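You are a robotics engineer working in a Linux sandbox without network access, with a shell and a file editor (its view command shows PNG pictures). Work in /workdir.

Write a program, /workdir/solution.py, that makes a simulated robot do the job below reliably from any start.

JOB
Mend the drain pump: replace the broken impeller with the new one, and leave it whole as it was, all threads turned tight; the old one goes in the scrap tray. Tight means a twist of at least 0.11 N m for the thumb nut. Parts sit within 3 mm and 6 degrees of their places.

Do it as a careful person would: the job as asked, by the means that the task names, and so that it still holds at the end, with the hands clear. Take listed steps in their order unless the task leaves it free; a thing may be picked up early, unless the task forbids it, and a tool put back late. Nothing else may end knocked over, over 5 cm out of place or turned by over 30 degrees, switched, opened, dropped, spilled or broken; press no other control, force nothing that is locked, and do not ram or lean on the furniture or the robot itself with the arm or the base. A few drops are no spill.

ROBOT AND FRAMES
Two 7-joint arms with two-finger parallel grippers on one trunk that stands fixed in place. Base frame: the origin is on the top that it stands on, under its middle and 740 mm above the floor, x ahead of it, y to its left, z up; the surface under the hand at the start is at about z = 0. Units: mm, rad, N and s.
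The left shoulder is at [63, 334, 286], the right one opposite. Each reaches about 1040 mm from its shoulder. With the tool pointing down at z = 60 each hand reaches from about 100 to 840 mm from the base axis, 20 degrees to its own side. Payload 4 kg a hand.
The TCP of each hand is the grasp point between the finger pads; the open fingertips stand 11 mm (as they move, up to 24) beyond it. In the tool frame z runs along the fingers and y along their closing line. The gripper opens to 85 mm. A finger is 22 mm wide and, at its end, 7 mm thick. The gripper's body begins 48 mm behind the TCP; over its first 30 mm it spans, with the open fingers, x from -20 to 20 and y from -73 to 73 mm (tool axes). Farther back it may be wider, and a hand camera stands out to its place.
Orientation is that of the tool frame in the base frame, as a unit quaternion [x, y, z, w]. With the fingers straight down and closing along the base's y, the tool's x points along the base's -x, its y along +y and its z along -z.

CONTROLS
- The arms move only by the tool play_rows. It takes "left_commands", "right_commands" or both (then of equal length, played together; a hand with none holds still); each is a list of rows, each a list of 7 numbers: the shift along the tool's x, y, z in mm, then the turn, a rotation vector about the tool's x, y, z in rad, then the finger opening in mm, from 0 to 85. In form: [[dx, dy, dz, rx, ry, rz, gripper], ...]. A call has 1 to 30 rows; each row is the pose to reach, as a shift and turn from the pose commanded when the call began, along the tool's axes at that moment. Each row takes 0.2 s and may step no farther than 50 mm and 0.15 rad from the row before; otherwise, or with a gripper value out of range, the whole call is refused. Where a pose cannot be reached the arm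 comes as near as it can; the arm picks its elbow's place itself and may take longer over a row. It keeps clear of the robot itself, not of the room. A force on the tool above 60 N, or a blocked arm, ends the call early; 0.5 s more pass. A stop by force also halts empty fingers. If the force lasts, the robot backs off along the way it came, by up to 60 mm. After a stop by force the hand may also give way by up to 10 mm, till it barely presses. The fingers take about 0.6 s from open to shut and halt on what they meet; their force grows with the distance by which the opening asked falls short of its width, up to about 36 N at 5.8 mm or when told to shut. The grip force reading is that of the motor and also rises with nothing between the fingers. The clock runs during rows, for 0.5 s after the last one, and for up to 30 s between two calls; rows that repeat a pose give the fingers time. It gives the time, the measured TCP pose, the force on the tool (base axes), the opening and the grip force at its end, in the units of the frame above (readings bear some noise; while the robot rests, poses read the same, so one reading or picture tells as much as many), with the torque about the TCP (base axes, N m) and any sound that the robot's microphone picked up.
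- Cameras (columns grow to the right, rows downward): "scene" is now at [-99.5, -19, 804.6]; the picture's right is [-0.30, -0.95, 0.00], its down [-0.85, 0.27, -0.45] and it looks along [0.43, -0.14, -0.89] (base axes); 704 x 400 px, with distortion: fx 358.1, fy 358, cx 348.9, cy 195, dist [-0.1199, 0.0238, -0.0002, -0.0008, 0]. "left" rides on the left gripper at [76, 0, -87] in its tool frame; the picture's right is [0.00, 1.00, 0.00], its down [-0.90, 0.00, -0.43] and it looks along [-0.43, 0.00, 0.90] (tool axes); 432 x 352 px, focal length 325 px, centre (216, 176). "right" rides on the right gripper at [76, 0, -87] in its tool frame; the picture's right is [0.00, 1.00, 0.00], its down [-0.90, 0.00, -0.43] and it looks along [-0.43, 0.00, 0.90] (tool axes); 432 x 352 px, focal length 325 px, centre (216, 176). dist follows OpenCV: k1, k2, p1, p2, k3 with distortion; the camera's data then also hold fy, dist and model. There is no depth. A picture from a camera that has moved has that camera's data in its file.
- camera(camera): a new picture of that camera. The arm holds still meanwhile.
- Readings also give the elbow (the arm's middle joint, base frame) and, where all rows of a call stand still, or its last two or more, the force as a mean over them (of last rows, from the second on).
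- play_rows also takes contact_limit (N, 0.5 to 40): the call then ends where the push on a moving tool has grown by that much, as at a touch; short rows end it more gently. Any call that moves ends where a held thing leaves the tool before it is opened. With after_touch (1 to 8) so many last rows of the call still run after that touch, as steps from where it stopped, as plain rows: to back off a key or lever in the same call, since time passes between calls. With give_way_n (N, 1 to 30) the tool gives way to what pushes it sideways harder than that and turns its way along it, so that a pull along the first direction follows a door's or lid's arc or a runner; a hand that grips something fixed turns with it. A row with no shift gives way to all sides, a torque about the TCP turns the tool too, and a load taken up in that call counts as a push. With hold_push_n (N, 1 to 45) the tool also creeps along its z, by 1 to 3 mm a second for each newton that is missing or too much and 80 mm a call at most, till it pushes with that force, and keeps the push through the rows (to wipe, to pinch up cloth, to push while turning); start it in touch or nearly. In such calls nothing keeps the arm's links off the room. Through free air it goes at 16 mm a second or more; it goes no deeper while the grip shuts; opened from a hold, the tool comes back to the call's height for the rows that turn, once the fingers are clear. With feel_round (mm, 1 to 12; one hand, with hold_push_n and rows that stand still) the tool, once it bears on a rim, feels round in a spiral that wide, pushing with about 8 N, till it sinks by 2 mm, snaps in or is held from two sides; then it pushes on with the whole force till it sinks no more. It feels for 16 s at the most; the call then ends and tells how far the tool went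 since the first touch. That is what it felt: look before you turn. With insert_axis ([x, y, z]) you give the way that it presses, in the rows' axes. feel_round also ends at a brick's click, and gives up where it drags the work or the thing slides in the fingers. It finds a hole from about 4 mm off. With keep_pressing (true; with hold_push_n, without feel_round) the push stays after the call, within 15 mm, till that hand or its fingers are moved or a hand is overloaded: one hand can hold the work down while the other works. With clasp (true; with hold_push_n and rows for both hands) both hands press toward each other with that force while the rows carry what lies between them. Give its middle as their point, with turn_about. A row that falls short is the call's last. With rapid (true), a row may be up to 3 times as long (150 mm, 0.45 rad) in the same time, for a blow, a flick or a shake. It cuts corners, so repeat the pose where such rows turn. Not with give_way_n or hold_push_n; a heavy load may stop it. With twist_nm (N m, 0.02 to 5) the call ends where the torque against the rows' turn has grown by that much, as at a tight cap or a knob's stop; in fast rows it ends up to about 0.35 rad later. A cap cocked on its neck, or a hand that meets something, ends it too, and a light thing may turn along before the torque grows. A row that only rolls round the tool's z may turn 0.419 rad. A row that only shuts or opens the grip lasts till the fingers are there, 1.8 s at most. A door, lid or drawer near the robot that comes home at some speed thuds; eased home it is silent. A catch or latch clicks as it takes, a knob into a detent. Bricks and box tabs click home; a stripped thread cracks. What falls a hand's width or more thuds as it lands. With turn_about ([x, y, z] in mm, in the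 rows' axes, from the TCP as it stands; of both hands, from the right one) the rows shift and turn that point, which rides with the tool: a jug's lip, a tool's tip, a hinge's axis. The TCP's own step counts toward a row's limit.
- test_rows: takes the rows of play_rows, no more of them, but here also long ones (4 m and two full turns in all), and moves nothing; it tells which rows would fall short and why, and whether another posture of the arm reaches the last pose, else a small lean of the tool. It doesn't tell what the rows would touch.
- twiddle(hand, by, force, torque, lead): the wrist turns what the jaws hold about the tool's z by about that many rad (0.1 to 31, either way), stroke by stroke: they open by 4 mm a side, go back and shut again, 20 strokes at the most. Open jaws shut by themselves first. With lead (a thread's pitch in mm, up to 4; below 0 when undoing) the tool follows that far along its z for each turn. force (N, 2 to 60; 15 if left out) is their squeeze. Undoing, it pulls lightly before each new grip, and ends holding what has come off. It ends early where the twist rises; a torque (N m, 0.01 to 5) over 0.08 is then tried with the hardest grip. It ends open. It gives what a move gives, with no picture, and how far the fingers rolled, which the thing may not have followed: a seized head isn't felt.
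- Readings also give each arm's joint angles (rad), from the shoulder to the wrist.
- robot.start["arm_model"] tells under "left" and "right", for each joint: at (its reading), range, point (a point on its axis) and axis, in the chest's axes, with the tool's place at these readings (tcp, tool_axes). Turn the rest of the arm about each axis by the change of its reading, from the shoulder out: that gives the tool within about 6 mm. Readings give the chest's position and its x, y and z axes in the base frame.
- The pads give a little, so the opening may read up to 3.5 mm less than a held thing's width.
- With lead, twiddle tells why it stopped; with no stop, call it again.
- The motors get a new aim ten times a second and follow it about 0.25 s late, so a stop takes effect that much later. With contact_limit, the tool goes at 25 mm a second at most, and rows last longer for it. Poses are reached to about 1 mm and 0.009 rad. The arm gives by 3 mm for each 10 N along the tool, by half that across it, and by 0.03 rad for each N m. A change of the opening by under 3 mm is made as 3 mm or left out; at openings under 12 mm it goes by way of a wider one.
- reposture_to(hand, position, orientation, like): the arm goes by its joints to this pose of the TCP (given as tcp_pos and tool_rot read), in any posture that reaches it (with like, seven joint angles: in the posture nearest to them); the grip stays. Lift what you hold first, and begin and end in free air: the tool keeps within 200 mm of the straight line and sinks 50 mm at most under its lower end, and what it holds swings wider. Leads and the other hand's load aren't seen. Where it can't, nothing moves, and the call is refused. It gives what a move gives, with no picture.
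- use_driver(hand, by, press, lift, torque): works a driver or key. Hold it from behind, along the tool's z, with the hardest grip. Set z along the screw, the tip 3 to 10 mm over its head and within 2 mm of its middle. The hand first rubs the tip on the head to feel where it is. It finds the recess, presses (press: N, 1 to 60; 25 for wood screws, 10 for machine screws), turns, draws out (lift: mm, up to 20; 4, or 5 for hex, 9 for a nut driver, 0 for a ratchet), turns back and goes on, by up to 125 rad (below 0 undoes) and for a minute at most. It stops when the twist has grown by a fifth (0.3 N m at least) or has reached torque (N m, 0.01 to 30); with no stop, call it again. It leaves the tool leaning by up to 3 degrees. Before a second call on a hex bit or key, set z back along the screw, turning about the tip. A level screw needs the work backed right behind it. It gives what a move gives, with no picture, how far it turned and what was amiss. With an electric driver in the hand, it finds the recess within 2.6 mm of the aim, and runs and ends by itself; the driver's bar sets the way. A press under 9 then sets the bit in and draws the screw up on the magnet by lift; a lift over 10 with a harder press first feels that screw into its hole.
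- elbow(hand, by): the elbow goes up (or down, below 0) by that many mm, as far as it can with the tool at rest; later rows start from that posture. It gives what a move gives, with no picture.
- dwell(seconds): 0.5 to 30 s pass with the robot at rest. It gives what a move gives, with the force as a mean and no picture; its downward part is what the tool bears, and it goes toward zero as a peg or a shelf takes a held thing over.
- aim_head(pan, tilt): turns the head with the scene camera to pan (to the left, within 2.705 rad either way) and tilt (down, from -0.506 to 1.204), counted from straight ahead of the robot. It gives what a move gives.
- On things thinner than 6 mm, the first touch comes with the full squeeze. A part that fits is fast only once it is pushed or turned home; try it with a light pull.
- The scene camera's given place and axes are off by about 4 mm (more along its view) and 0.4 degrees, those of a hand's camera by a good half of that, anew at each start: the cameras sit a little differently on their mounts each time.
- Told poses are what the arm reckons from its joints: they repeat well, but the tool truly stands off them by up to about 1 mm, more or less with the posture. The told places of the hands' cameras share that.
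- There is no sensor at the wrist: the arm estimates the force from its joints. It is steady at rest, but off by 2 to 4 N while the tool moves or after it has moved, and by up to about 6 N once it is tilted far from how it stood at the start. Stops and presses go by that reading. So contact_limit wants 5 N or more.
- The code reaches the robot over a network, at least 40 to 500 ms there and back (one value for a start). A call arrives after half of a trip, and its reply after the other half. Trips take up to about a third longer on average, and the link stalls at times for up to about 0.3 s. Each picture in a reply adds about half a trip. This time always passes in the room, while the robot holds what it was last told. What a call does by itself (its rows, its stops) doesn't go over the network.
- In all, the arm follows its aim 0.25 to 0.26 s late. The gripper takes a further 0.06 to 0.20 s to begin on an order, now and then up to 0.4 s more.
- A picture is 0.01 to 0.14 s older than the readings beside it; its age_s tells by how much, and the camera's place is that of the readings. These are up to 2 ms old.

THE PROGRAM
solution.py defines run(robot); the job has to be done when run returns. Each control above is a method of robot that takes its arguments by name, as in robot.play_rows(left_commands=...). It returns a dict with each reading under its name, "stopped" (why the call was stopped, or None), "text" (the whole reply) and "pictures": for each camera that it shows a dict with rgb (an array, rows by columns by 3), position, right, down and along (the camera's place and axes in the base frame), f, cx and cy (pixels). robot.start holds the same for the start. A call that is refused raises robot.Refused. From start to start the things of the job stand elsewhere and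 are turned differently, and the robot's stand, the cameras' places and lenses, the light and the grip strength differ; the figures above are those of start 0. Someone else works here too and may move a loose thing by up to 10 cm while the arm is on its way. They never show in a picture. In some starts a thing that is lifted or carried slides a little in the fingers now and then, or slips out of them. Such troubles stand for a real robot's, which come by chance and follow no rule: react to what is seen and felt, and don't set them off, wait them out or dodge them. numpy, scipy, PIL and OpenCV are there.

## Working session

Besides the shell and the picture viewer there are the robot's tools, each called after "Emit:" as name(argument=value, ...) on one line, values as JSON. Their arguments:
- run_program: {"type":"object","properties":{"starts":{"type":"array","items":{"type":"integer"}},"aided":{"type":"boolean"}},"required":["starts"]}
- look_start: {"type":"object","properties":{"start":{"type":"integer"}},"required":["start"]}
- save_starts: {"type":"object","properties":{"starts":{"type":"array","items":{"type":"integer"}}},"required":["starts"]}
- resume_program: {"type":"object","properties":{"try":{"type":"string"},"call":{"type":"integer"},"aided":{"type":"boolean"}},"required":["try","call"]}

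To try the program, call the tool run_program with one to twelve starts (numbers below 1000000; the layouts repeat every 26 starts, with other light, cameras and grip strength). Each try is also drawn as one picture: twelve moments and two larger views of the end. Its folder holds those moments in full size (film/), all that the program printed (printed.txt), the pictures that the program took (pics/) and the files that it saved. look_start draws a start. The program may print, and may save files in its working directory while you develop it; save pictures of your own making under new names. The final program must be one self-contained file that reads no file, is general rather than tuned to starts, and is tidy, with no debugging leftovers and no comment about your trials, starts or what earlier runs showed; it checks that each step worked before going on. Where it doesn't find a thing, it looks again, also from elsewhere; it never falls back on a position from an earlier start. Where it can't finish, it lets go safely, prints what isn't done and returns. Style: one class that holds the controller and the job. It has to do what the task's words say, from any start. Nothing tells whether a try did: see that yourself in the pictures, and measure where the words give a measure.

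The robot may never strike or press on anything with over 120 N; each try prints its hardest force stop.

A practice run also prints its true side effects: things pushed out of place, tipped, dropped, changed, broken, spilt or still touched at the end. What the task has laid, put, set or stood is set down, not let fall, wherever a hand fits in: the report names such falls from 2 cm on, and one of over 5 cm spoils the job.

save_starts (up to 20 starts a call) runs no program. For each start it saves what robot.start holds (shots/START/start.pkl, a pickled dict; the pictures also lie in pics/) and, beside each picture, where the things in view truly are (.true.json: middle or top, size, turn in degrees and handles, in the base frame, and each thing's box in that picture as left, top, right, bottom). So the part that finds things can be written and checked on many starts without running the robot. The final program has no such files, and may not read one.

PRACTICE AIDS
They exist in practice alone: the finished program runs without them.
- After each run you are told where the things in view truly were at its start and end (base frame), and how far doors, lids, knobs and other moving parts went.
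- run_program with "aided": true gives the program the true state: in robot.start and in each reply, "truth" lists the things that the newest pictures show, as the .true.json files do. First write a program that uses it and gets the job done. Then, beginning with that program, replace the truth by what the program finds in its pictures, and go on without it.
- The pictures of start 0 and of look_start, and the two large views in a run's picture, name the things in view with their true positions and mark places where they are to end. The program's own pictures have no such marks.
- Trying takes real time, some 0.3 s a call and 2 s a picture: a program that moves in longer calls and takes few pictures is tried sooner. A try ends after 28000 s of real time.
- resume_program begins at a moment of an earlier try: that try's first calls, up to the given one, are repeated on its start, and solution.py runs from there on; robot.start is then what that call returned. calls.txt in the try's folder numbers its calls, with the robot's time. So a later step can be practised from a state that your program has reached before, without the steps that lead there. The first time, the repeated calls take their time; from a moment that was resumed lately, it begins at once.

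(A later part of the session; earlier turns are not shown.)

View /workdir/dev/m0.png

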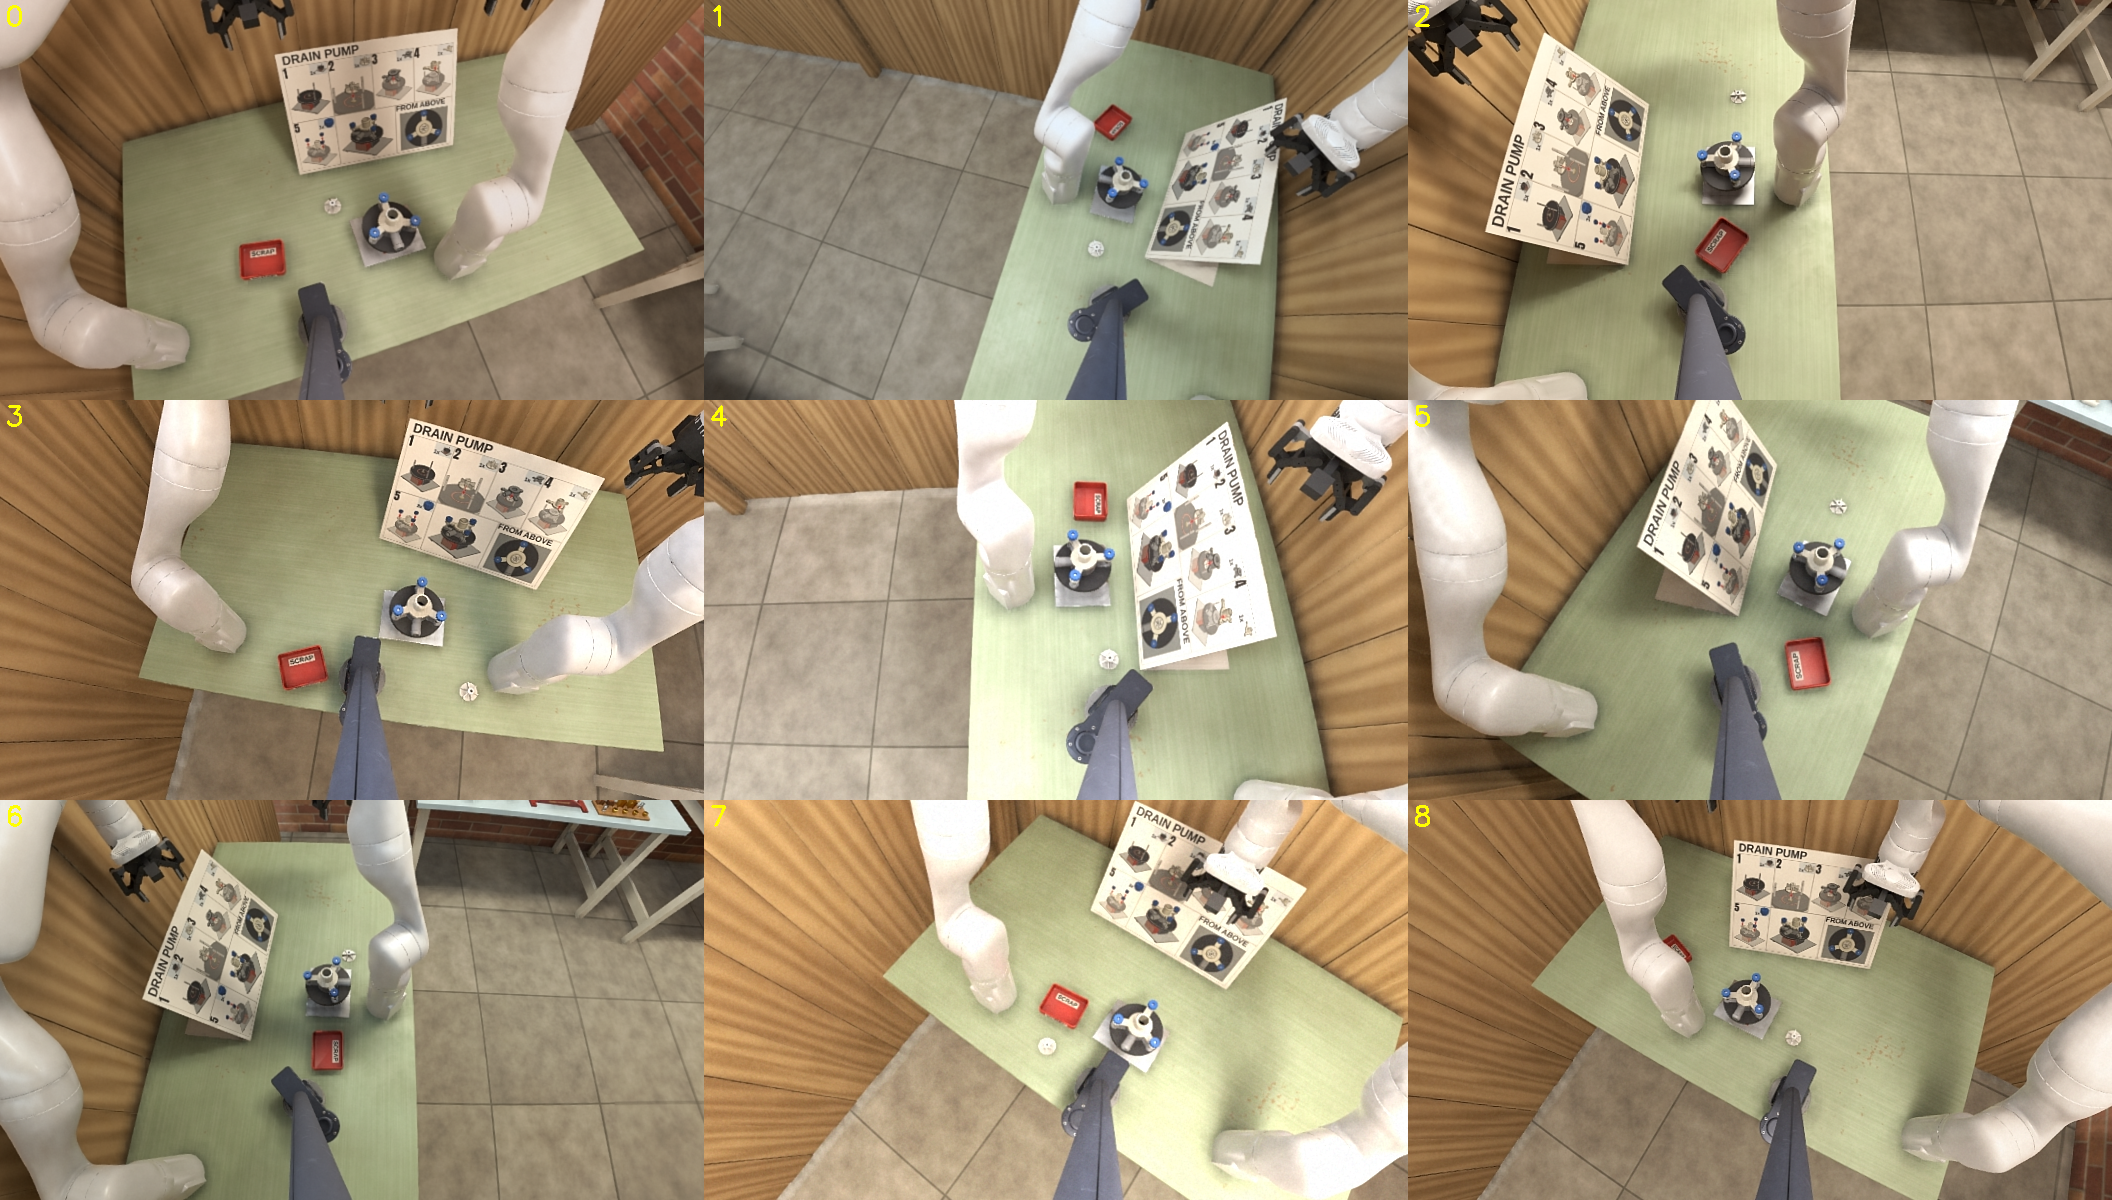

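View /workdir/dev/m1.png

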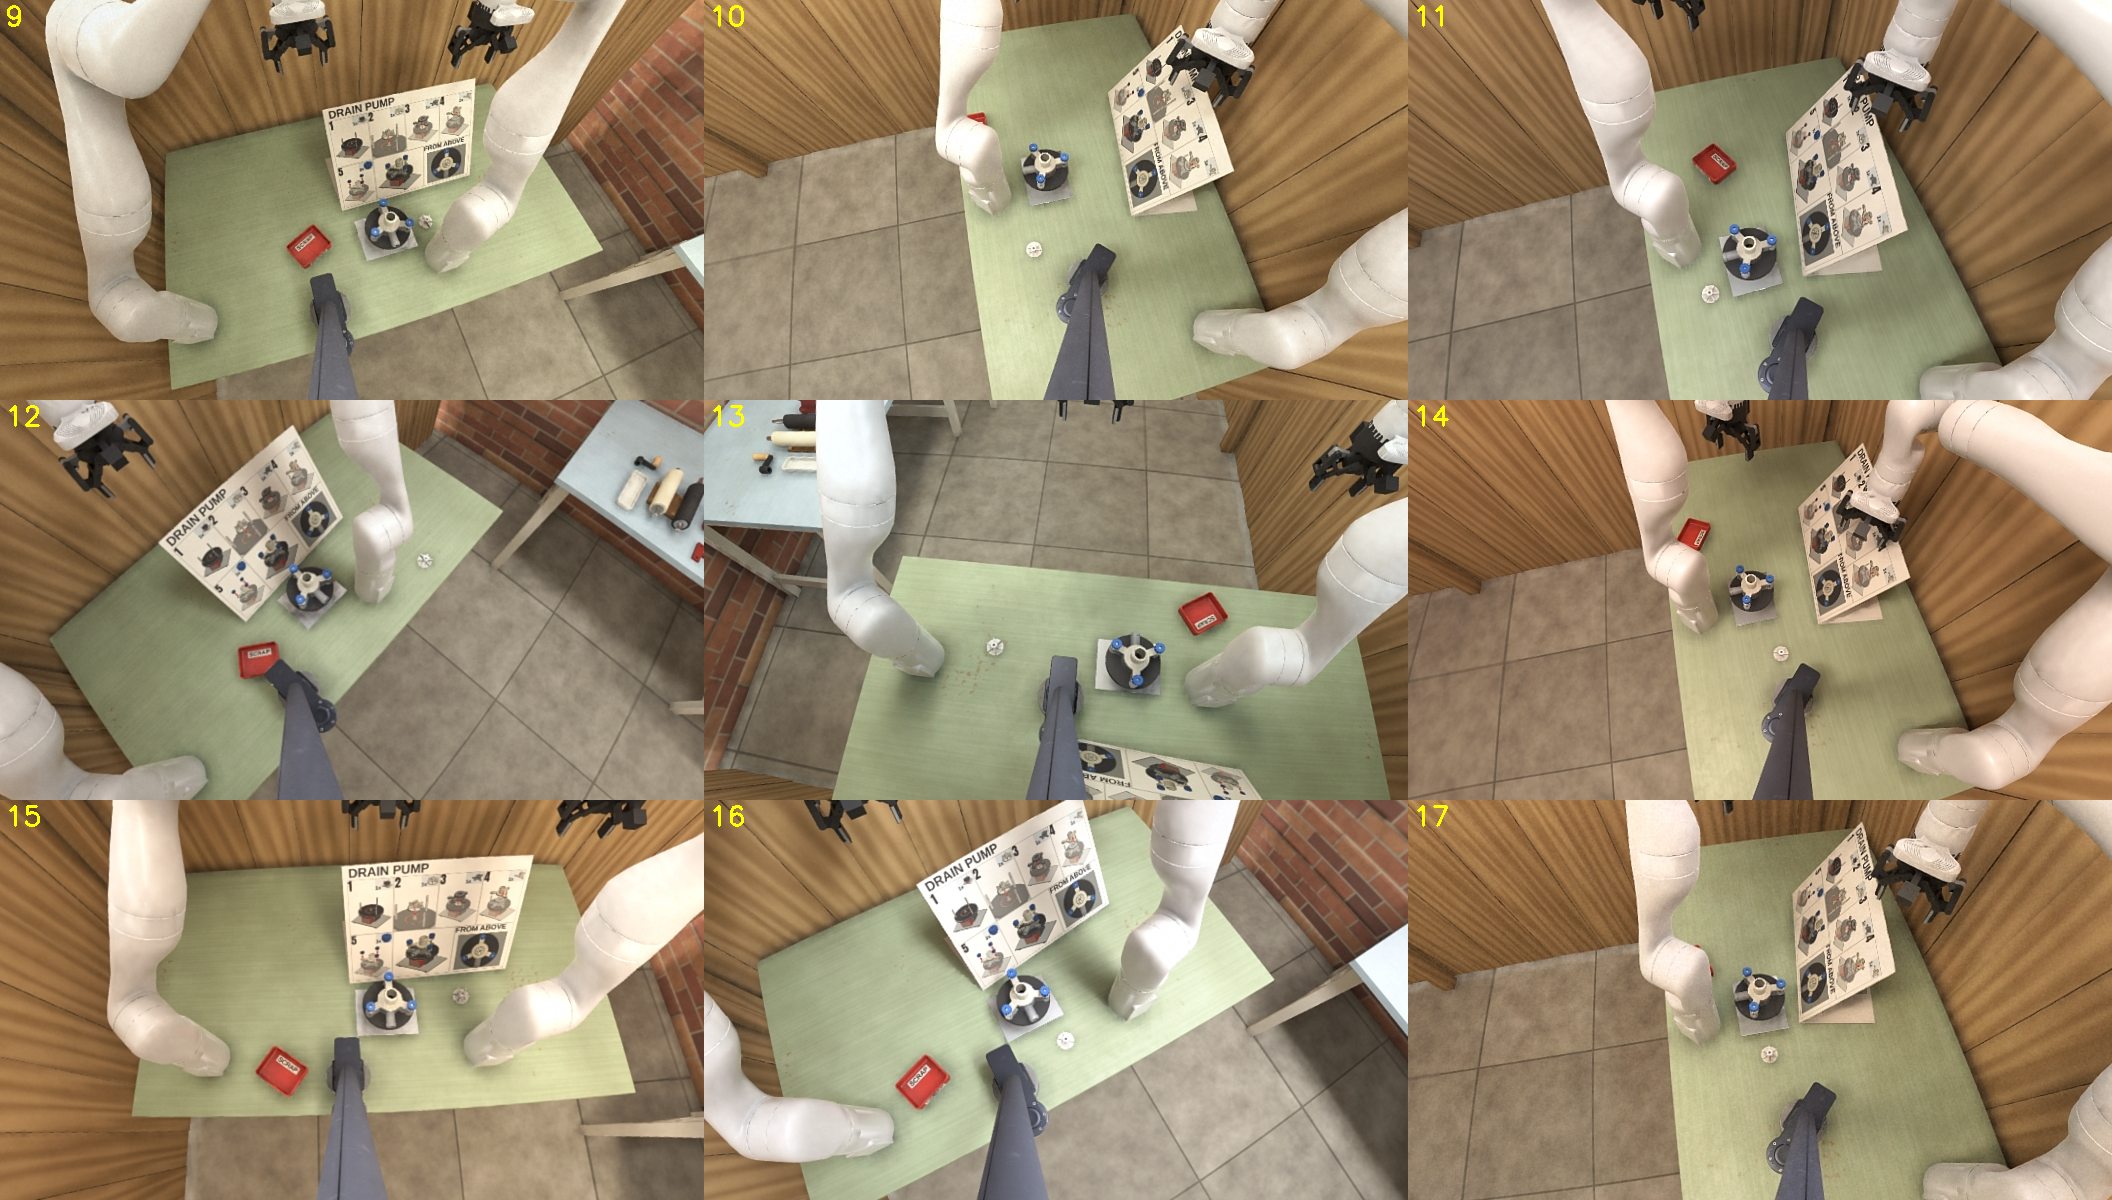

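View /workdir/dev/m2.png

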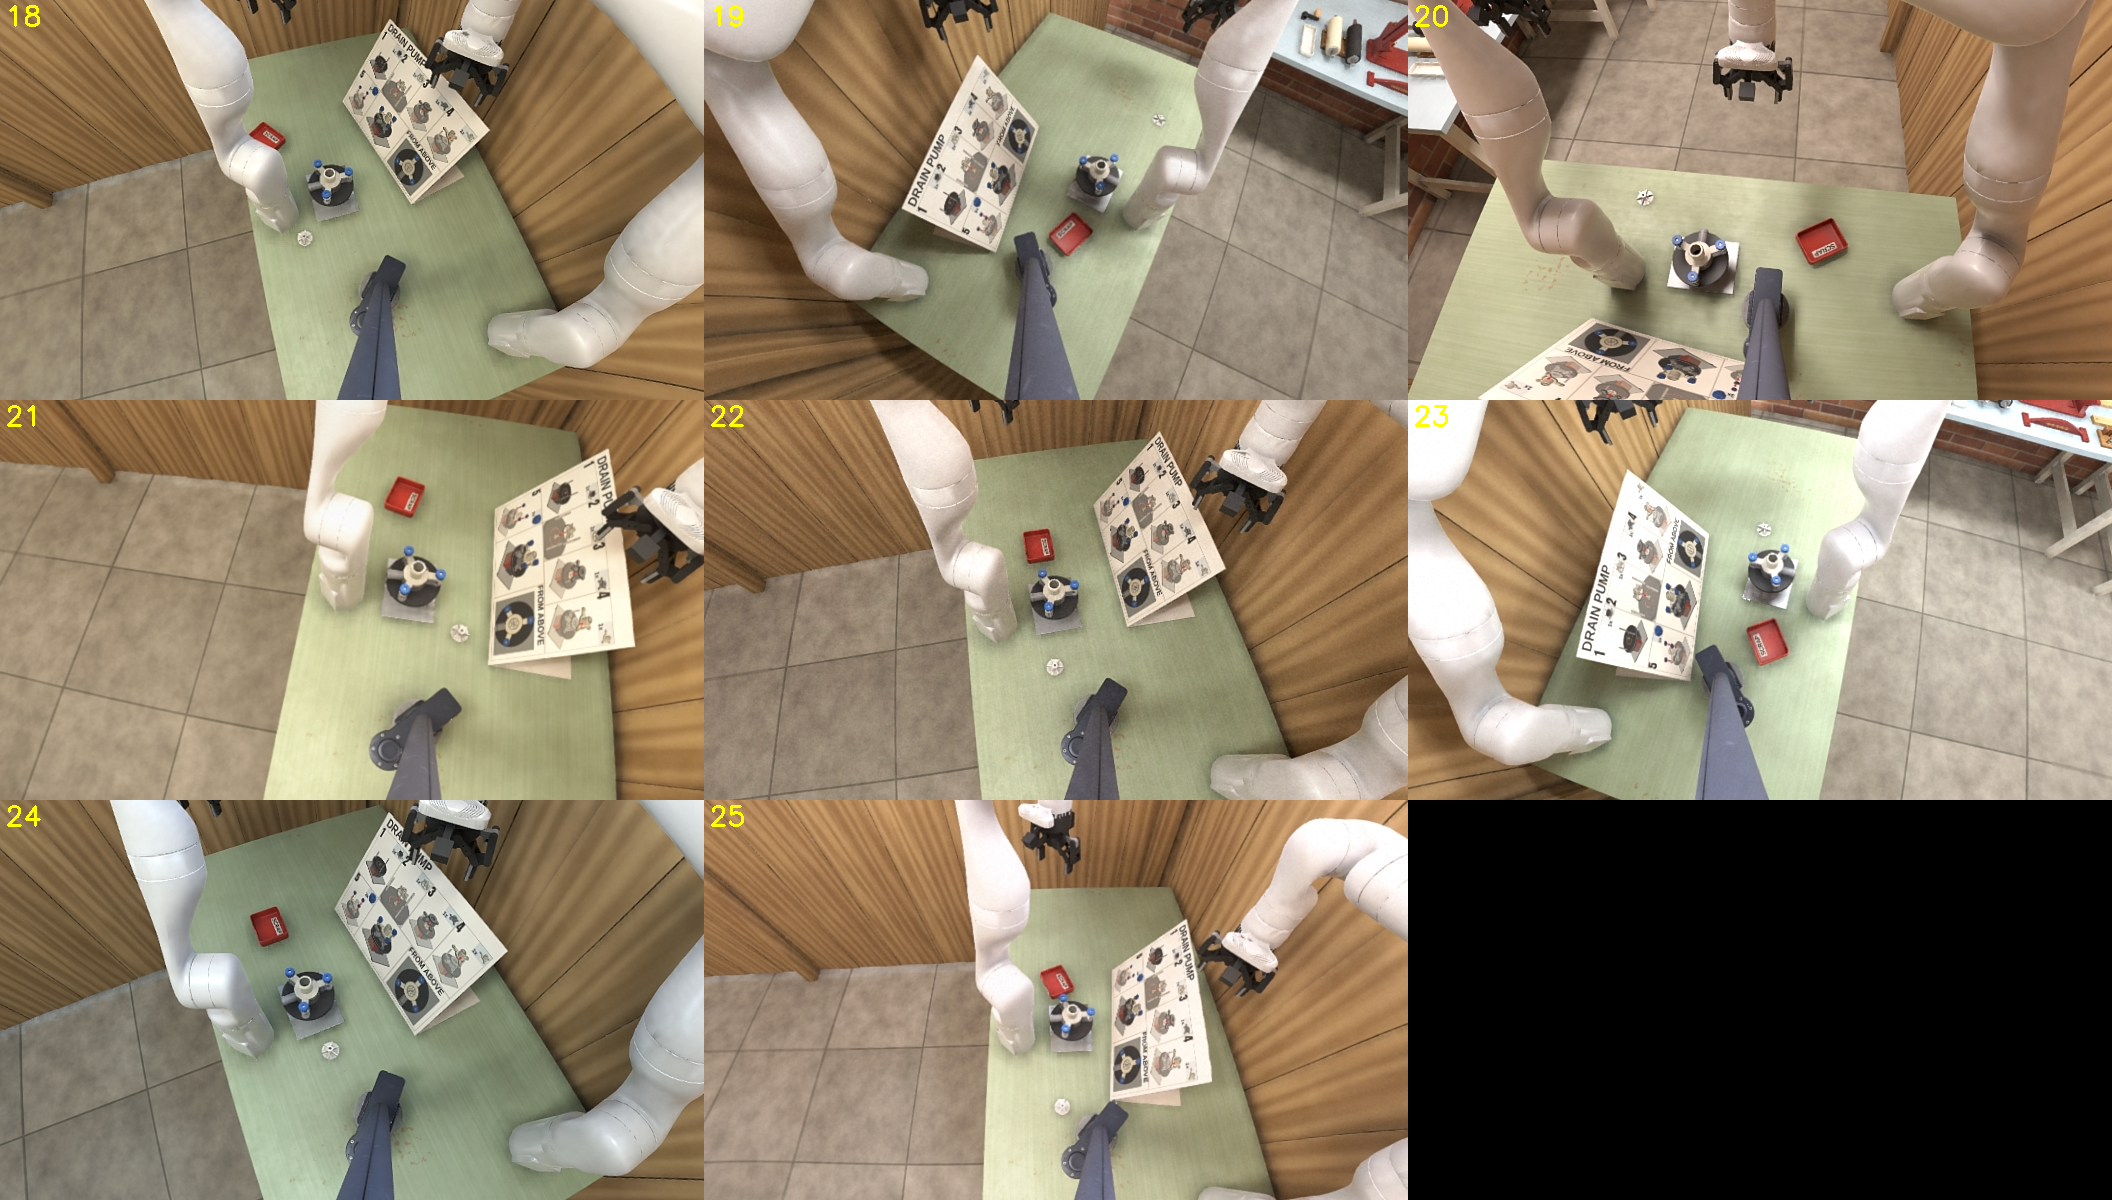

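```bash
cd /workdir; cat > dev/lib.py <<'EOF'
import numpy as np, cv2, pickle, time
from scipy.spatial.transform import Rotation as Rot

def down(yaw):
    """tool down; yaw = direction of tool -x (camera looks toward it)"""
    c,s=np.cos(yaw),np.sin(yaw)
    return np.array([[-c,-s,0],[-s,c,0],[0,0,-1.]])

class B:
    def __init__(s, robot):
        s.r=robot; s.last=robot.start; s.n=0
        s.cmd={h:s.meas(h) for h in('left','right')}
        s.grip={h:min(85,s.last[h+'_gripper_width']) for h in('left','right')}
    def meas(s,h):
        return np.array(s.last[h+'_tcp_pos'],float), Rot.from_quat(s.last[h+'_tool_rot']).as_matrix()
    def take(s,rep,tag=''):
        s.last=rep
        return rep
    def show(s,h,tag=''):
        r=s.last
        p,R=s.meas(h)
        print(tag,'t',r['time'],'p',p,'yaw %.1f'%np.degrees(np.arctan2(-R[1,0],-R[0,0])),'F',r[h+'_force'],'M',r[h+'_moment'],'w',r[h+'_gripper_width'],'gf',r[h+'_gripper_force'],'q',r[h+'_joint angles'],'stop',r['stopped'],'pics',list(r.get('pictures',{})), [l for l in r['text'].split('\n') if not l.startswith(('left_','right_','time','chest','head'))])
    def move(s,h,p=None,R=None,g=None,step=40,astep=0.14,hold=0,**kw):
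        p0,R0=s.cmd[h]
        p=p0 if p is None else np.array(p,float); R=R0 if R is None else R
        g=s.grip[h] if g is None else g
        rv=Rot.from_matrix(R0.T@R).as_rotvec()
        n=int(max(1,np.ceil(np.linalg.norm(p-p0)/step),np.ceil(np.linalg.norm(rv)/astep)))
        poses=[(p0+(p-p0)*k/n,R0@Rot.from_rotvec(rv*k/n).as_matrix()) for k in range(1,n+1)]+[(p,R)]*hold
        while poses:
            part,poses=poses[:30],poses[30:]
            a,A=s.cmd[h]
            rows=[list(map(float,[*(A.T@(q-a)),*Rot.from_matrix(A.T@Q).as_rotvec(),g])) for q,Q in part]
            s.take(s.r.play_rows(**{h+'_commands':rows},**kw))
            s.grip[h]=g
            s.cmd[h]=part[-1]
            if s.last['stopped'] or 'hold_push_n' in kw or 'give_way_n' in kw:
                s.cmd[h]=s.meas(h); break
        return s.last
    def pic(s,cam,name):
        rep=s.r.camera(camera=cam)
        p=rep['pictures'][cam]
        pickle.dump(dict(p,truth=rep.get('truth'),read={k:v for k,v in rep.items() if k not in('pictures','truth')}),open(f'{name}.pkl','wb'))
        cv2.imwrite(f'{name}.png',p['rgb'][...,::-1])
        return p
    def look(s,h,target,R,dist):
        along=R@np.array([-0.43,0,0.903]); cam=np.array(target)-along*dist
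        s.move(h,cam-R@np.array([76,0,-87.]),R)
EOF
cat > dev/e1.py <<'EOF'
def run(robot):
    b=B(robot); h='right'
    print(robot.start.get('truth'))
    b.move(h,[300,-400,350]); b.show(h)
    print(b.last['text'])
    Rt=Rot.from_euler('y',-30,degrees=True).as_matrix()@down(0)
    for i,(y,z) in enumerate([(-390,190),(-300,190),(-200,190),(-110,190),(-110,80),(-250,80),(-390,80)]):
        x=390+z*0.5
        b.look(h,[x,y,z],Rt if z>100 else Rot.from_euler('y',-10,degrees=True).as_matrix()@down(0),235); b.show(h); b.pic(h,f'leaf{i}')
    b.move(h,[260,-250,300],down(0))
    for i,yaw in enumerate([0,90,180]):
        R=down(np.radians(yaw))
        b.move(h,[160,-200,180],R); b.show(h); b.pic(h,f'pump{i}')
    b.move(h,[271,-99,180],down(np.radians(90))); 
    b.move(h,[271,-99,50]); b.show(h); b.pic(h,'imp0')
    b.move(h,[271,-99,250]); 
EOF
cat dev/lib.py dev/e1.py > solution.py
```

```text
(no output)
```

Emit:
run_program(starts=[0], aided=true)

```text
start 0: the program ran to its end; ended at 29 s after 26 calls; force stops 0; side effects: none; picture: runs/003_start0/film.png
truly, at the start (base frame, mm): new impeller middle [271.0, -99.0, 11.0], turned -113.0 degrees; pump chamber middle [160.0, -200.0, 76.0], turned -90.0 degrees; inlet cover middle [175.0, -200.0, 108.0], turned -90.0 degrees; thumb nut middle [210.0, -200.0, 104.0], turned -90.0 degrees; thumb nut middle [139.0, -155.0, 104.0], turned -90.0 degrees; thumb nut middle [139.0, -245.0, 104.0], turned -90.0 degrees; scrap tray top [183.0, 92.0, 4.0], turned -98.0 degrees; leaflet middle [461.0, -259.0, 133.0], turned -94.0 degrees
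truly, at the end (base frame, mm): new impeller middle [271.0, -99.0, 11.0], turned -113.0 degrees; pump chamber middle [160.0, -200.0, 76.0], turned -90.0 degrees; inlet cover middle [175.0, -200.0, 108.0], turned -90.0 degrees; thumb nut middle [210.0, -200.0, 104.0], turned -90.0 degrees; thumb nut middle [139.0, -155.0, 104.0], turned -90.0 degrees; scrap tray top [183.0, 92.0, 4.0], turned -98.0 degrees; pump motor middle [160.0, -200.0, 55.0], turned -90.0 degrees; leaflet middle [461.0, -259.0, 133.0], turned -94.0 degrees; scrap tray middle [183.0, 92.0, 13.0], turned -98.0 degrees
2, 0.07, 0.588, -3.005] stop None pics [] ["right joints allow a turn about the tool's z of: [1.745, -6.283]"]
 t 5.0 p [ 400.4 -299.6  286.3] yaw -0.1 F [-1.2, 0.5, 1.3] M [-0.06, 0.08, 0.13] w 85.3 gf 0.0 q [-0.433, -0.243, -0.445, 2.251, -0.161, 0.586, -3.061] stop None pics [] ["right joints allow a turn about the tool's z of: [1.396, -6.283]"]
 t 6.3 p [ 400.5 -200.2  285.9] yaw -0.1 F [-2.0, 0.6, 1.7] M [-0.13, -0.11, 0.12] w 85.3 gf 0.0 q [-0.972, -0.424, -1.103, 2.161, -0.442, 0.684, -3.063] stop None pics [] ["right joints allow a turn about the tool's z of: [0.873, -6.283]"]
 t 7.7 p [ 400.2 -109.7  285.1] yaw 0.0 F [-1.3, -1.1, 0.7] M [0.06, 0.15, 0.26] w 85.3 gf 0.0 q [-1.124, -0.667, -1.269, 2.023, -0.684, 0.867, -3.061] stop None pics [] ["right joints allow a turn about the tool's z of: [0.0, -6.283]"]
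 t 9.0 p [ 383.1 -109.8  198.6] yaw -0.2 F [-1.0, 0.4, 1.9] M [-0.09, -0.08, 0.19] w 85.3 gf 0.1 q [-1.527, -0.813, -1.475, 1.963, -0.885, 1.204, -2.82] stop None pics [] ["right joints allow a turn about the tool's z of: [0.524, -6.283]"]
 t 10.5 p [ 383.7 -250.9  199.5] yaw -0.1 F [0.7, 0.8, 0.5] M [-0.12, 0.16, 0.03] w 85.3 gf 0.0 q [-1.752, -0.62, -1.426, 2.145, -0.794, 1.058, -2.445] stop None pics [] ["right joints allow a turn about the tool's z of: [1.222, -6.283]"]
 t 12.1 p [ 383.  -391.   198.6] yaw -0.3 F [-0.8, 1.1, 1.6] M [-0.29, 0.02, 0.05] w 85.3 gf 0.1 q [-2.236, -0.457, -1.555, 2.155, -0.707, 0.969, -2.089] stop None pics [] ["right joints allow a turn about the tool's z of: [1.396, -5.76]"]
 t 16.4 p [ 159.2 -200.   179.7] yaw -0.1 F [-0.8, -0.3, 2.0] M [-0.05, 0.01, 0.03] w 85.3 gf 0.1 q [-1.431, -1.227, -0.63, 2.459, -0.607, 1.789, -2.105] stop None pics [] ["right joints allow a turn about the tool's z of: [0.349, 0.0]"]
 t 19.5 p [ 159.7 -199.8  179.7] yaw 90.2 F [-2.1, -0.2, 0.6] M [0.1, -0.09, -0.01] w 85.3 gf 0.2 q [-1.454, -1.241, -0.621, 2.456, -0.602, 1.81, -0.501] stop None pics [] ["right joints allow a turn about the tool's z of: [0.698, 0.0]"]
 t 22.5 p [ 160.5 -199.8  180. ] yaw -179.9 F [-0.4, 0.0, 0.5] M [0.04, 0.06, 0.0] w 85.3 gf 0.1 q [-1.452, -1.241, -0.623, 2.456, -0.602, 1.806, 1.063] stop None pics [] ["right joints allow a turn about the tool's z of: [0.873, 0.0]"]
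 t 26.9 p [271.3 -99.1  49.4] yaw 90.1 F [-1.2, -1.1, 0.7] M [0.15, -0.11, 0.08] w 85.3 gf 0.0 q [-1.494, -1.426, -1.349, 2.251, -1.314, 1.649, -0.939] stop None pics [] ["right joints allow a turn about the tool's z of: [2.094, -5.236]"]
```

```bash
cd /workdir; ls -R runs/003_start0 | head -70; cat runs/003_start0/calls.txt | cut -c1-200 | head; head -c 3500 runs/003_start0/printed.txt
```

```text
runs/003_start0:
calls.txt
film
film.png
imp0.pkl
imp0.png
leaf0.pkl
leaf0.png
leaf1.pkl
leaf1.png
leaf2.pkl
leaf2.png
leaf3.pkl
leaf3.png
leaf4.pkl
leaf4.png
leaf5.pkl
leaf5.png
leaf6.pkl
leaf6.png
pics
printed.txt
pump0.pkl
pump0.png
pump1.pkl
pump1.png
pump2.pkl
pump2.png
solution.py

runs/003_start0/film:
00_0s.png
01_5s.png
02_5s.png
03_10s.png
04_10s.png
05_16s.png
06_16s.png
07_23s.png
08_23s.png
09_29s.png
10_29s.png
11_29s.png

runs/003_start0/pics:
000_left.json
000_left.png
000_right.json
000_right.png
000_scene.json
000_scene.png
003_right.json
003_right.png
005_right.json
005_right.png
008_right.json
008_right.png
010_right.json
010_right.png
012_right.json
012_right.png
015_right.json
015_right.png
017_right.json
017_right.png
021_right.json
021_right.png
023_right.json
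023_right.png
026_right.json
1 1.8 s play_rows
2 3.2 s play_rows
3 3.3 s camera
4 5.0 s play_rows
5 5.0 s camera
6 6.3 s play_rows
7 6.4 s camera
8 7.7 s play_rows
9 7.8 s camera
10 9.0 s play_rows
[{'name': 'new impeller', 'centre': [271.0, -99.0, 11.0], 'size': [41.0, 41.0, 21.0], 'yaw': -113.0, 'tilt': 0, 'foot_top_z': [0.0, 21.0]}, {'name': 'pump chamber', 'centre': [160.0, -200.0, 76.0], 'size': [110.0, 120.0, 28.0], 'yaw': -90.0, 'tilt': 0, 'foot_top_z': [62.0, 90.0]}, {'name': 'inlet cover', 'centre': [175.0, -200.0, 108.0], 'size': [110.0, 90.0, 36.0], 'yaw': -90.0, 'tilt': 0, 'foot_top_z': [90.0, 126.0]}, {'name': 'thumb nut', 'centre': [210.0, -200.0, 104.0], 'size': [21.0, 21.0, 16.0], 'yaw': -90.0, 'tilt': 0, 'foot_top_z': [96.0, 112.0]}, {'name': 'thumb nut', 'centre': [139.0, -155.0, 104.0], 'size': [21.0, 21.0, 16.0], 'yaw': -90.0, 'tilt': 0, 'foot_top_z': [96.0, 112.0]}, {'name': 'thumb nut', 'centre': [139.0, -245.0, 104.0], 'size': [21.0, 21.0, 16.0], 'yaw': -90.0, 'tilt': 0, 'foot_top_z': [96.0, 112.0]}, {'name': 'scrap tray', 'top': [183.0, 92.0, 4.0], 'size': [94.0, 74.0], 'yaw': -98.0}, {'name': 'leaflet', 'centre': [461.0, -259.0, 133.0], 'size': [420.0, 193.0, 265.0], 'yaw': -94.0, 'tilt': 0, 'foot_top_z': [0.0, 265.0]}]
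 t 1.8 p [ 299.1 -399.4  349.5] yaw 0.1 F [-0.8, -1.0, 0.1] M [0.24, -0.13, 0.14] w 85.3 gf 0.1 q [0.356, -0.197, 0.511, 1.873, 0.099, 1.436, -3.005] stop None pics [] ["right joints allow a turn about the tool's z of: [0.0, -6.283]"]
time: 1.8
left_tcp_pos: [459.3, -22.2, 375.1]
left_tool_rot: [0.0, 1.0, 0.0, -0.001]
left_force: [-0.2, -0.1, -0.2]
left_moment: [-0.02, 0.03, 0.02]
left_gripper_width: 85.3
left_gripper_force: 0.2
left_joint angles: [0.628, 0.564, -0.204, 0.883, 0.11, 1.705, 2.353]
left_elbow: [244.1, 203.0, 641.9]
right_tcp_pos: [299.1, -399.4, 349.5]
right_tool_rot: [-0.001, 1.0, -0.002, 0.003]
right_force: [-0.8, -1.0, 0.1]
right_moment: [0.24, -0.13, 0.14]
right_gripper_width: 85.3
right_gripper_force: 0.1
right_joint angles: [0.356, -0.197, 0.511, 1.873, 0.099, 1.436, -3.005]
right_elbow: [-12.0, -363.1, 699.1]
right joints allow a turn about the tool's z of: [0.0, -6.283]
chest position: [-0.0, -0.0, 285.7]
chest axes: [[1.0, 0.0, 0.0], [0.0, 1.0, 0.0], [0.0, 0.0, 1.0]]
head pan, tilt: [-0.305, 1.103]
 t 3.2 p [ 400.7 -390.4  286.1] yaw -0.0 F [-2.1, -0.5, 0.7] M [-0.03, -0.12, 0.17] w 85.3 gf 0.0 q [0.367, -0.26, 0.531, 2.262, 0.07, 0.588, -3.005] stop None pics [] ["right joints allow a turn about the tool's z of: [1.745, -6.283]"]
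 t 5.0 p [ 400.4 -299.6  286.3] yaw -0.1 F [-1.2, 0.5, 1.3] M [-0.06, 0.08, 0.13] w 85.3 gf 0.0 q [-0.433, -0.243, -0.445, 2.251, -0.161, 0.586, -3.061] stop None pics [] ["right joints allow a turn about the tool's z of: [1.396, -6.283]"]
 t 6.3 p [ 400.5 -200.2  285.9] yaw -0.1 F [-2.0, 0.6, 1.7] M [-0.13, -0.11, 0.12] w 85.3 gf 0.0 q [-0.972, -0.424, -1.103, 2.161, -0.442, 0.684, -3.063] stop None pics [] ["right joints allow a turn about the tool's z of: [0.873, -6.283]"]
 t 7.7 p [ 400.2 -109.7  285.1] yaw 0.0 F [-1.3, -1.1, 0.7] M [0.06, 0.15, 0.26] w 85.3 gf 0.0 q [-1.124, -0.667, -1.269, 2.023, -0.684, 0.867, -3.061] stop None pics [] ["right joints allow a turn about the tool's z of: [0.0, -6.283]"]
 t 9.0 p [ 383.1 -109.8  198.6] yaw -0.2 F [-1.0, 0.4, 1.9] M [-0.09, -0.08, 0.19] w 85.3 gf 0.1 q [-1.527, -0.813, -1.475, 1.963, -0.885, 1.204, -2.82] stop None pics [] ["right joints allow a turn about the tool's z of: [0.524, -6.283]"]
 t 10.5 p [ 383.7 -250.9  199.5] yaw -0.1 F [0.7, 0.8, 0.5] M [-0.12, 0.16, 0.03] w 85.3 gf 0.0 q [-1.752, -0.62, -1.426, 2.145, -0.794, 1.058, -2.445] stop None pics [] ["right joints allow a turn ab
```

View /workdir/runs/003_start0/film.png

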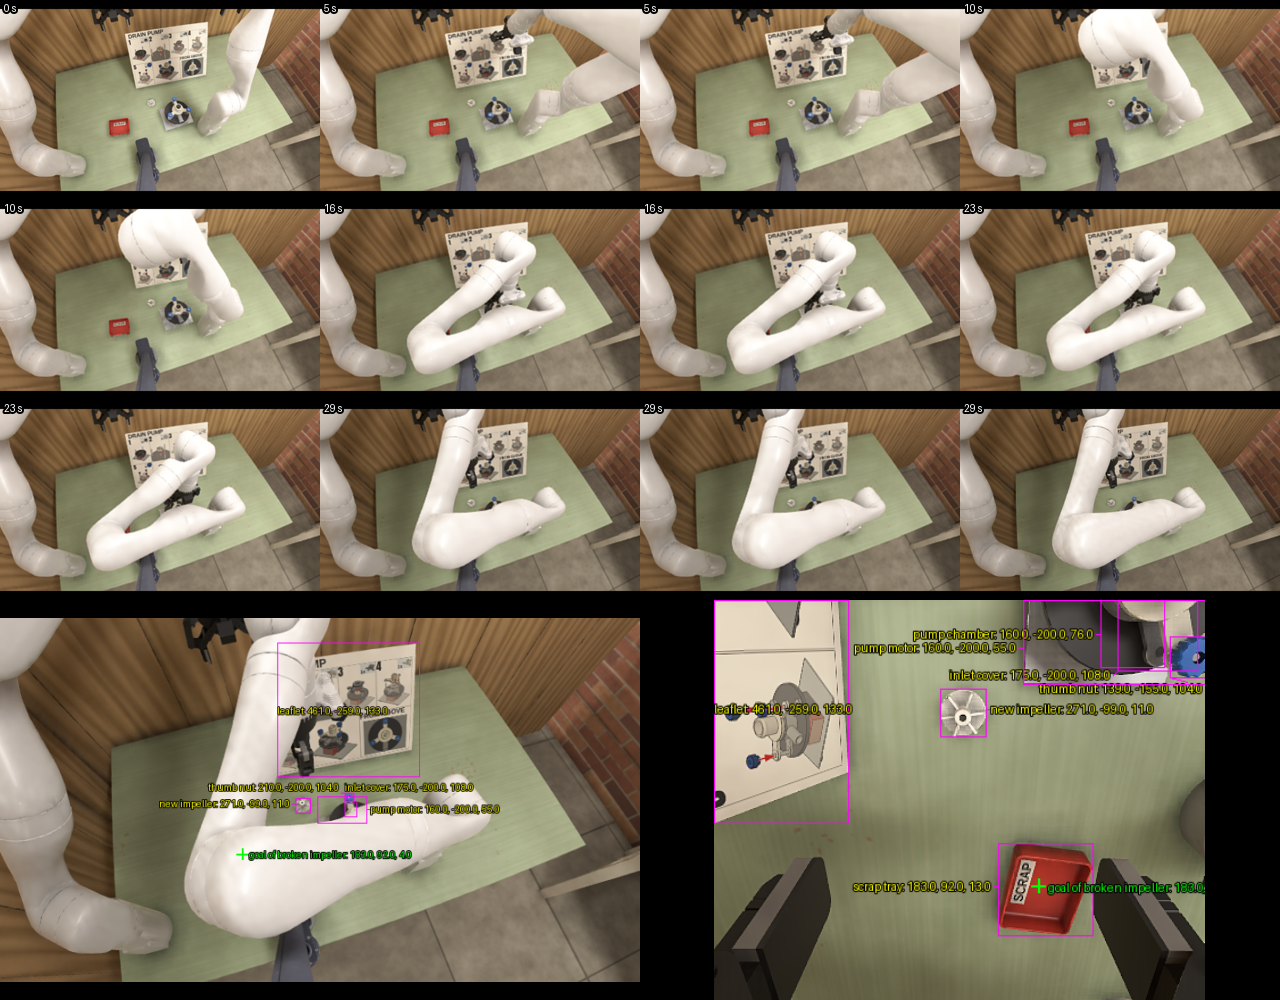

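```bash
cd /workdir; python3 -c "
import cv2,numpy as np
d='runs/003_start0/'
L=[cv2.resize(cv2.rotate(cv2.imread(d+f'leaf{i}.png'),cv2.ROTATE_180),None,fx=1.2,fy=1.2,interpolation=cv2.INTER_CUBIC) for i in range(7)]
cv2.imwrite('dev/a.png',np.vstack([np.hstack(L[3::-1]),np.hstack(L[4:]+[L[0]*0])]))
L=[cv2.resize(cv2.imread(d+f'{n}.png'),None,fx=2,fy=2,interpolation=cv2.INTER_CUBIC) for n in ['pump0','pump1','pump2','imp0']]
cv2.imwrite('dev/b.png',np.vstack([np.hstack(L[:2]),np.hstack(L[2:])]))
"
```

```text
(no output)
```

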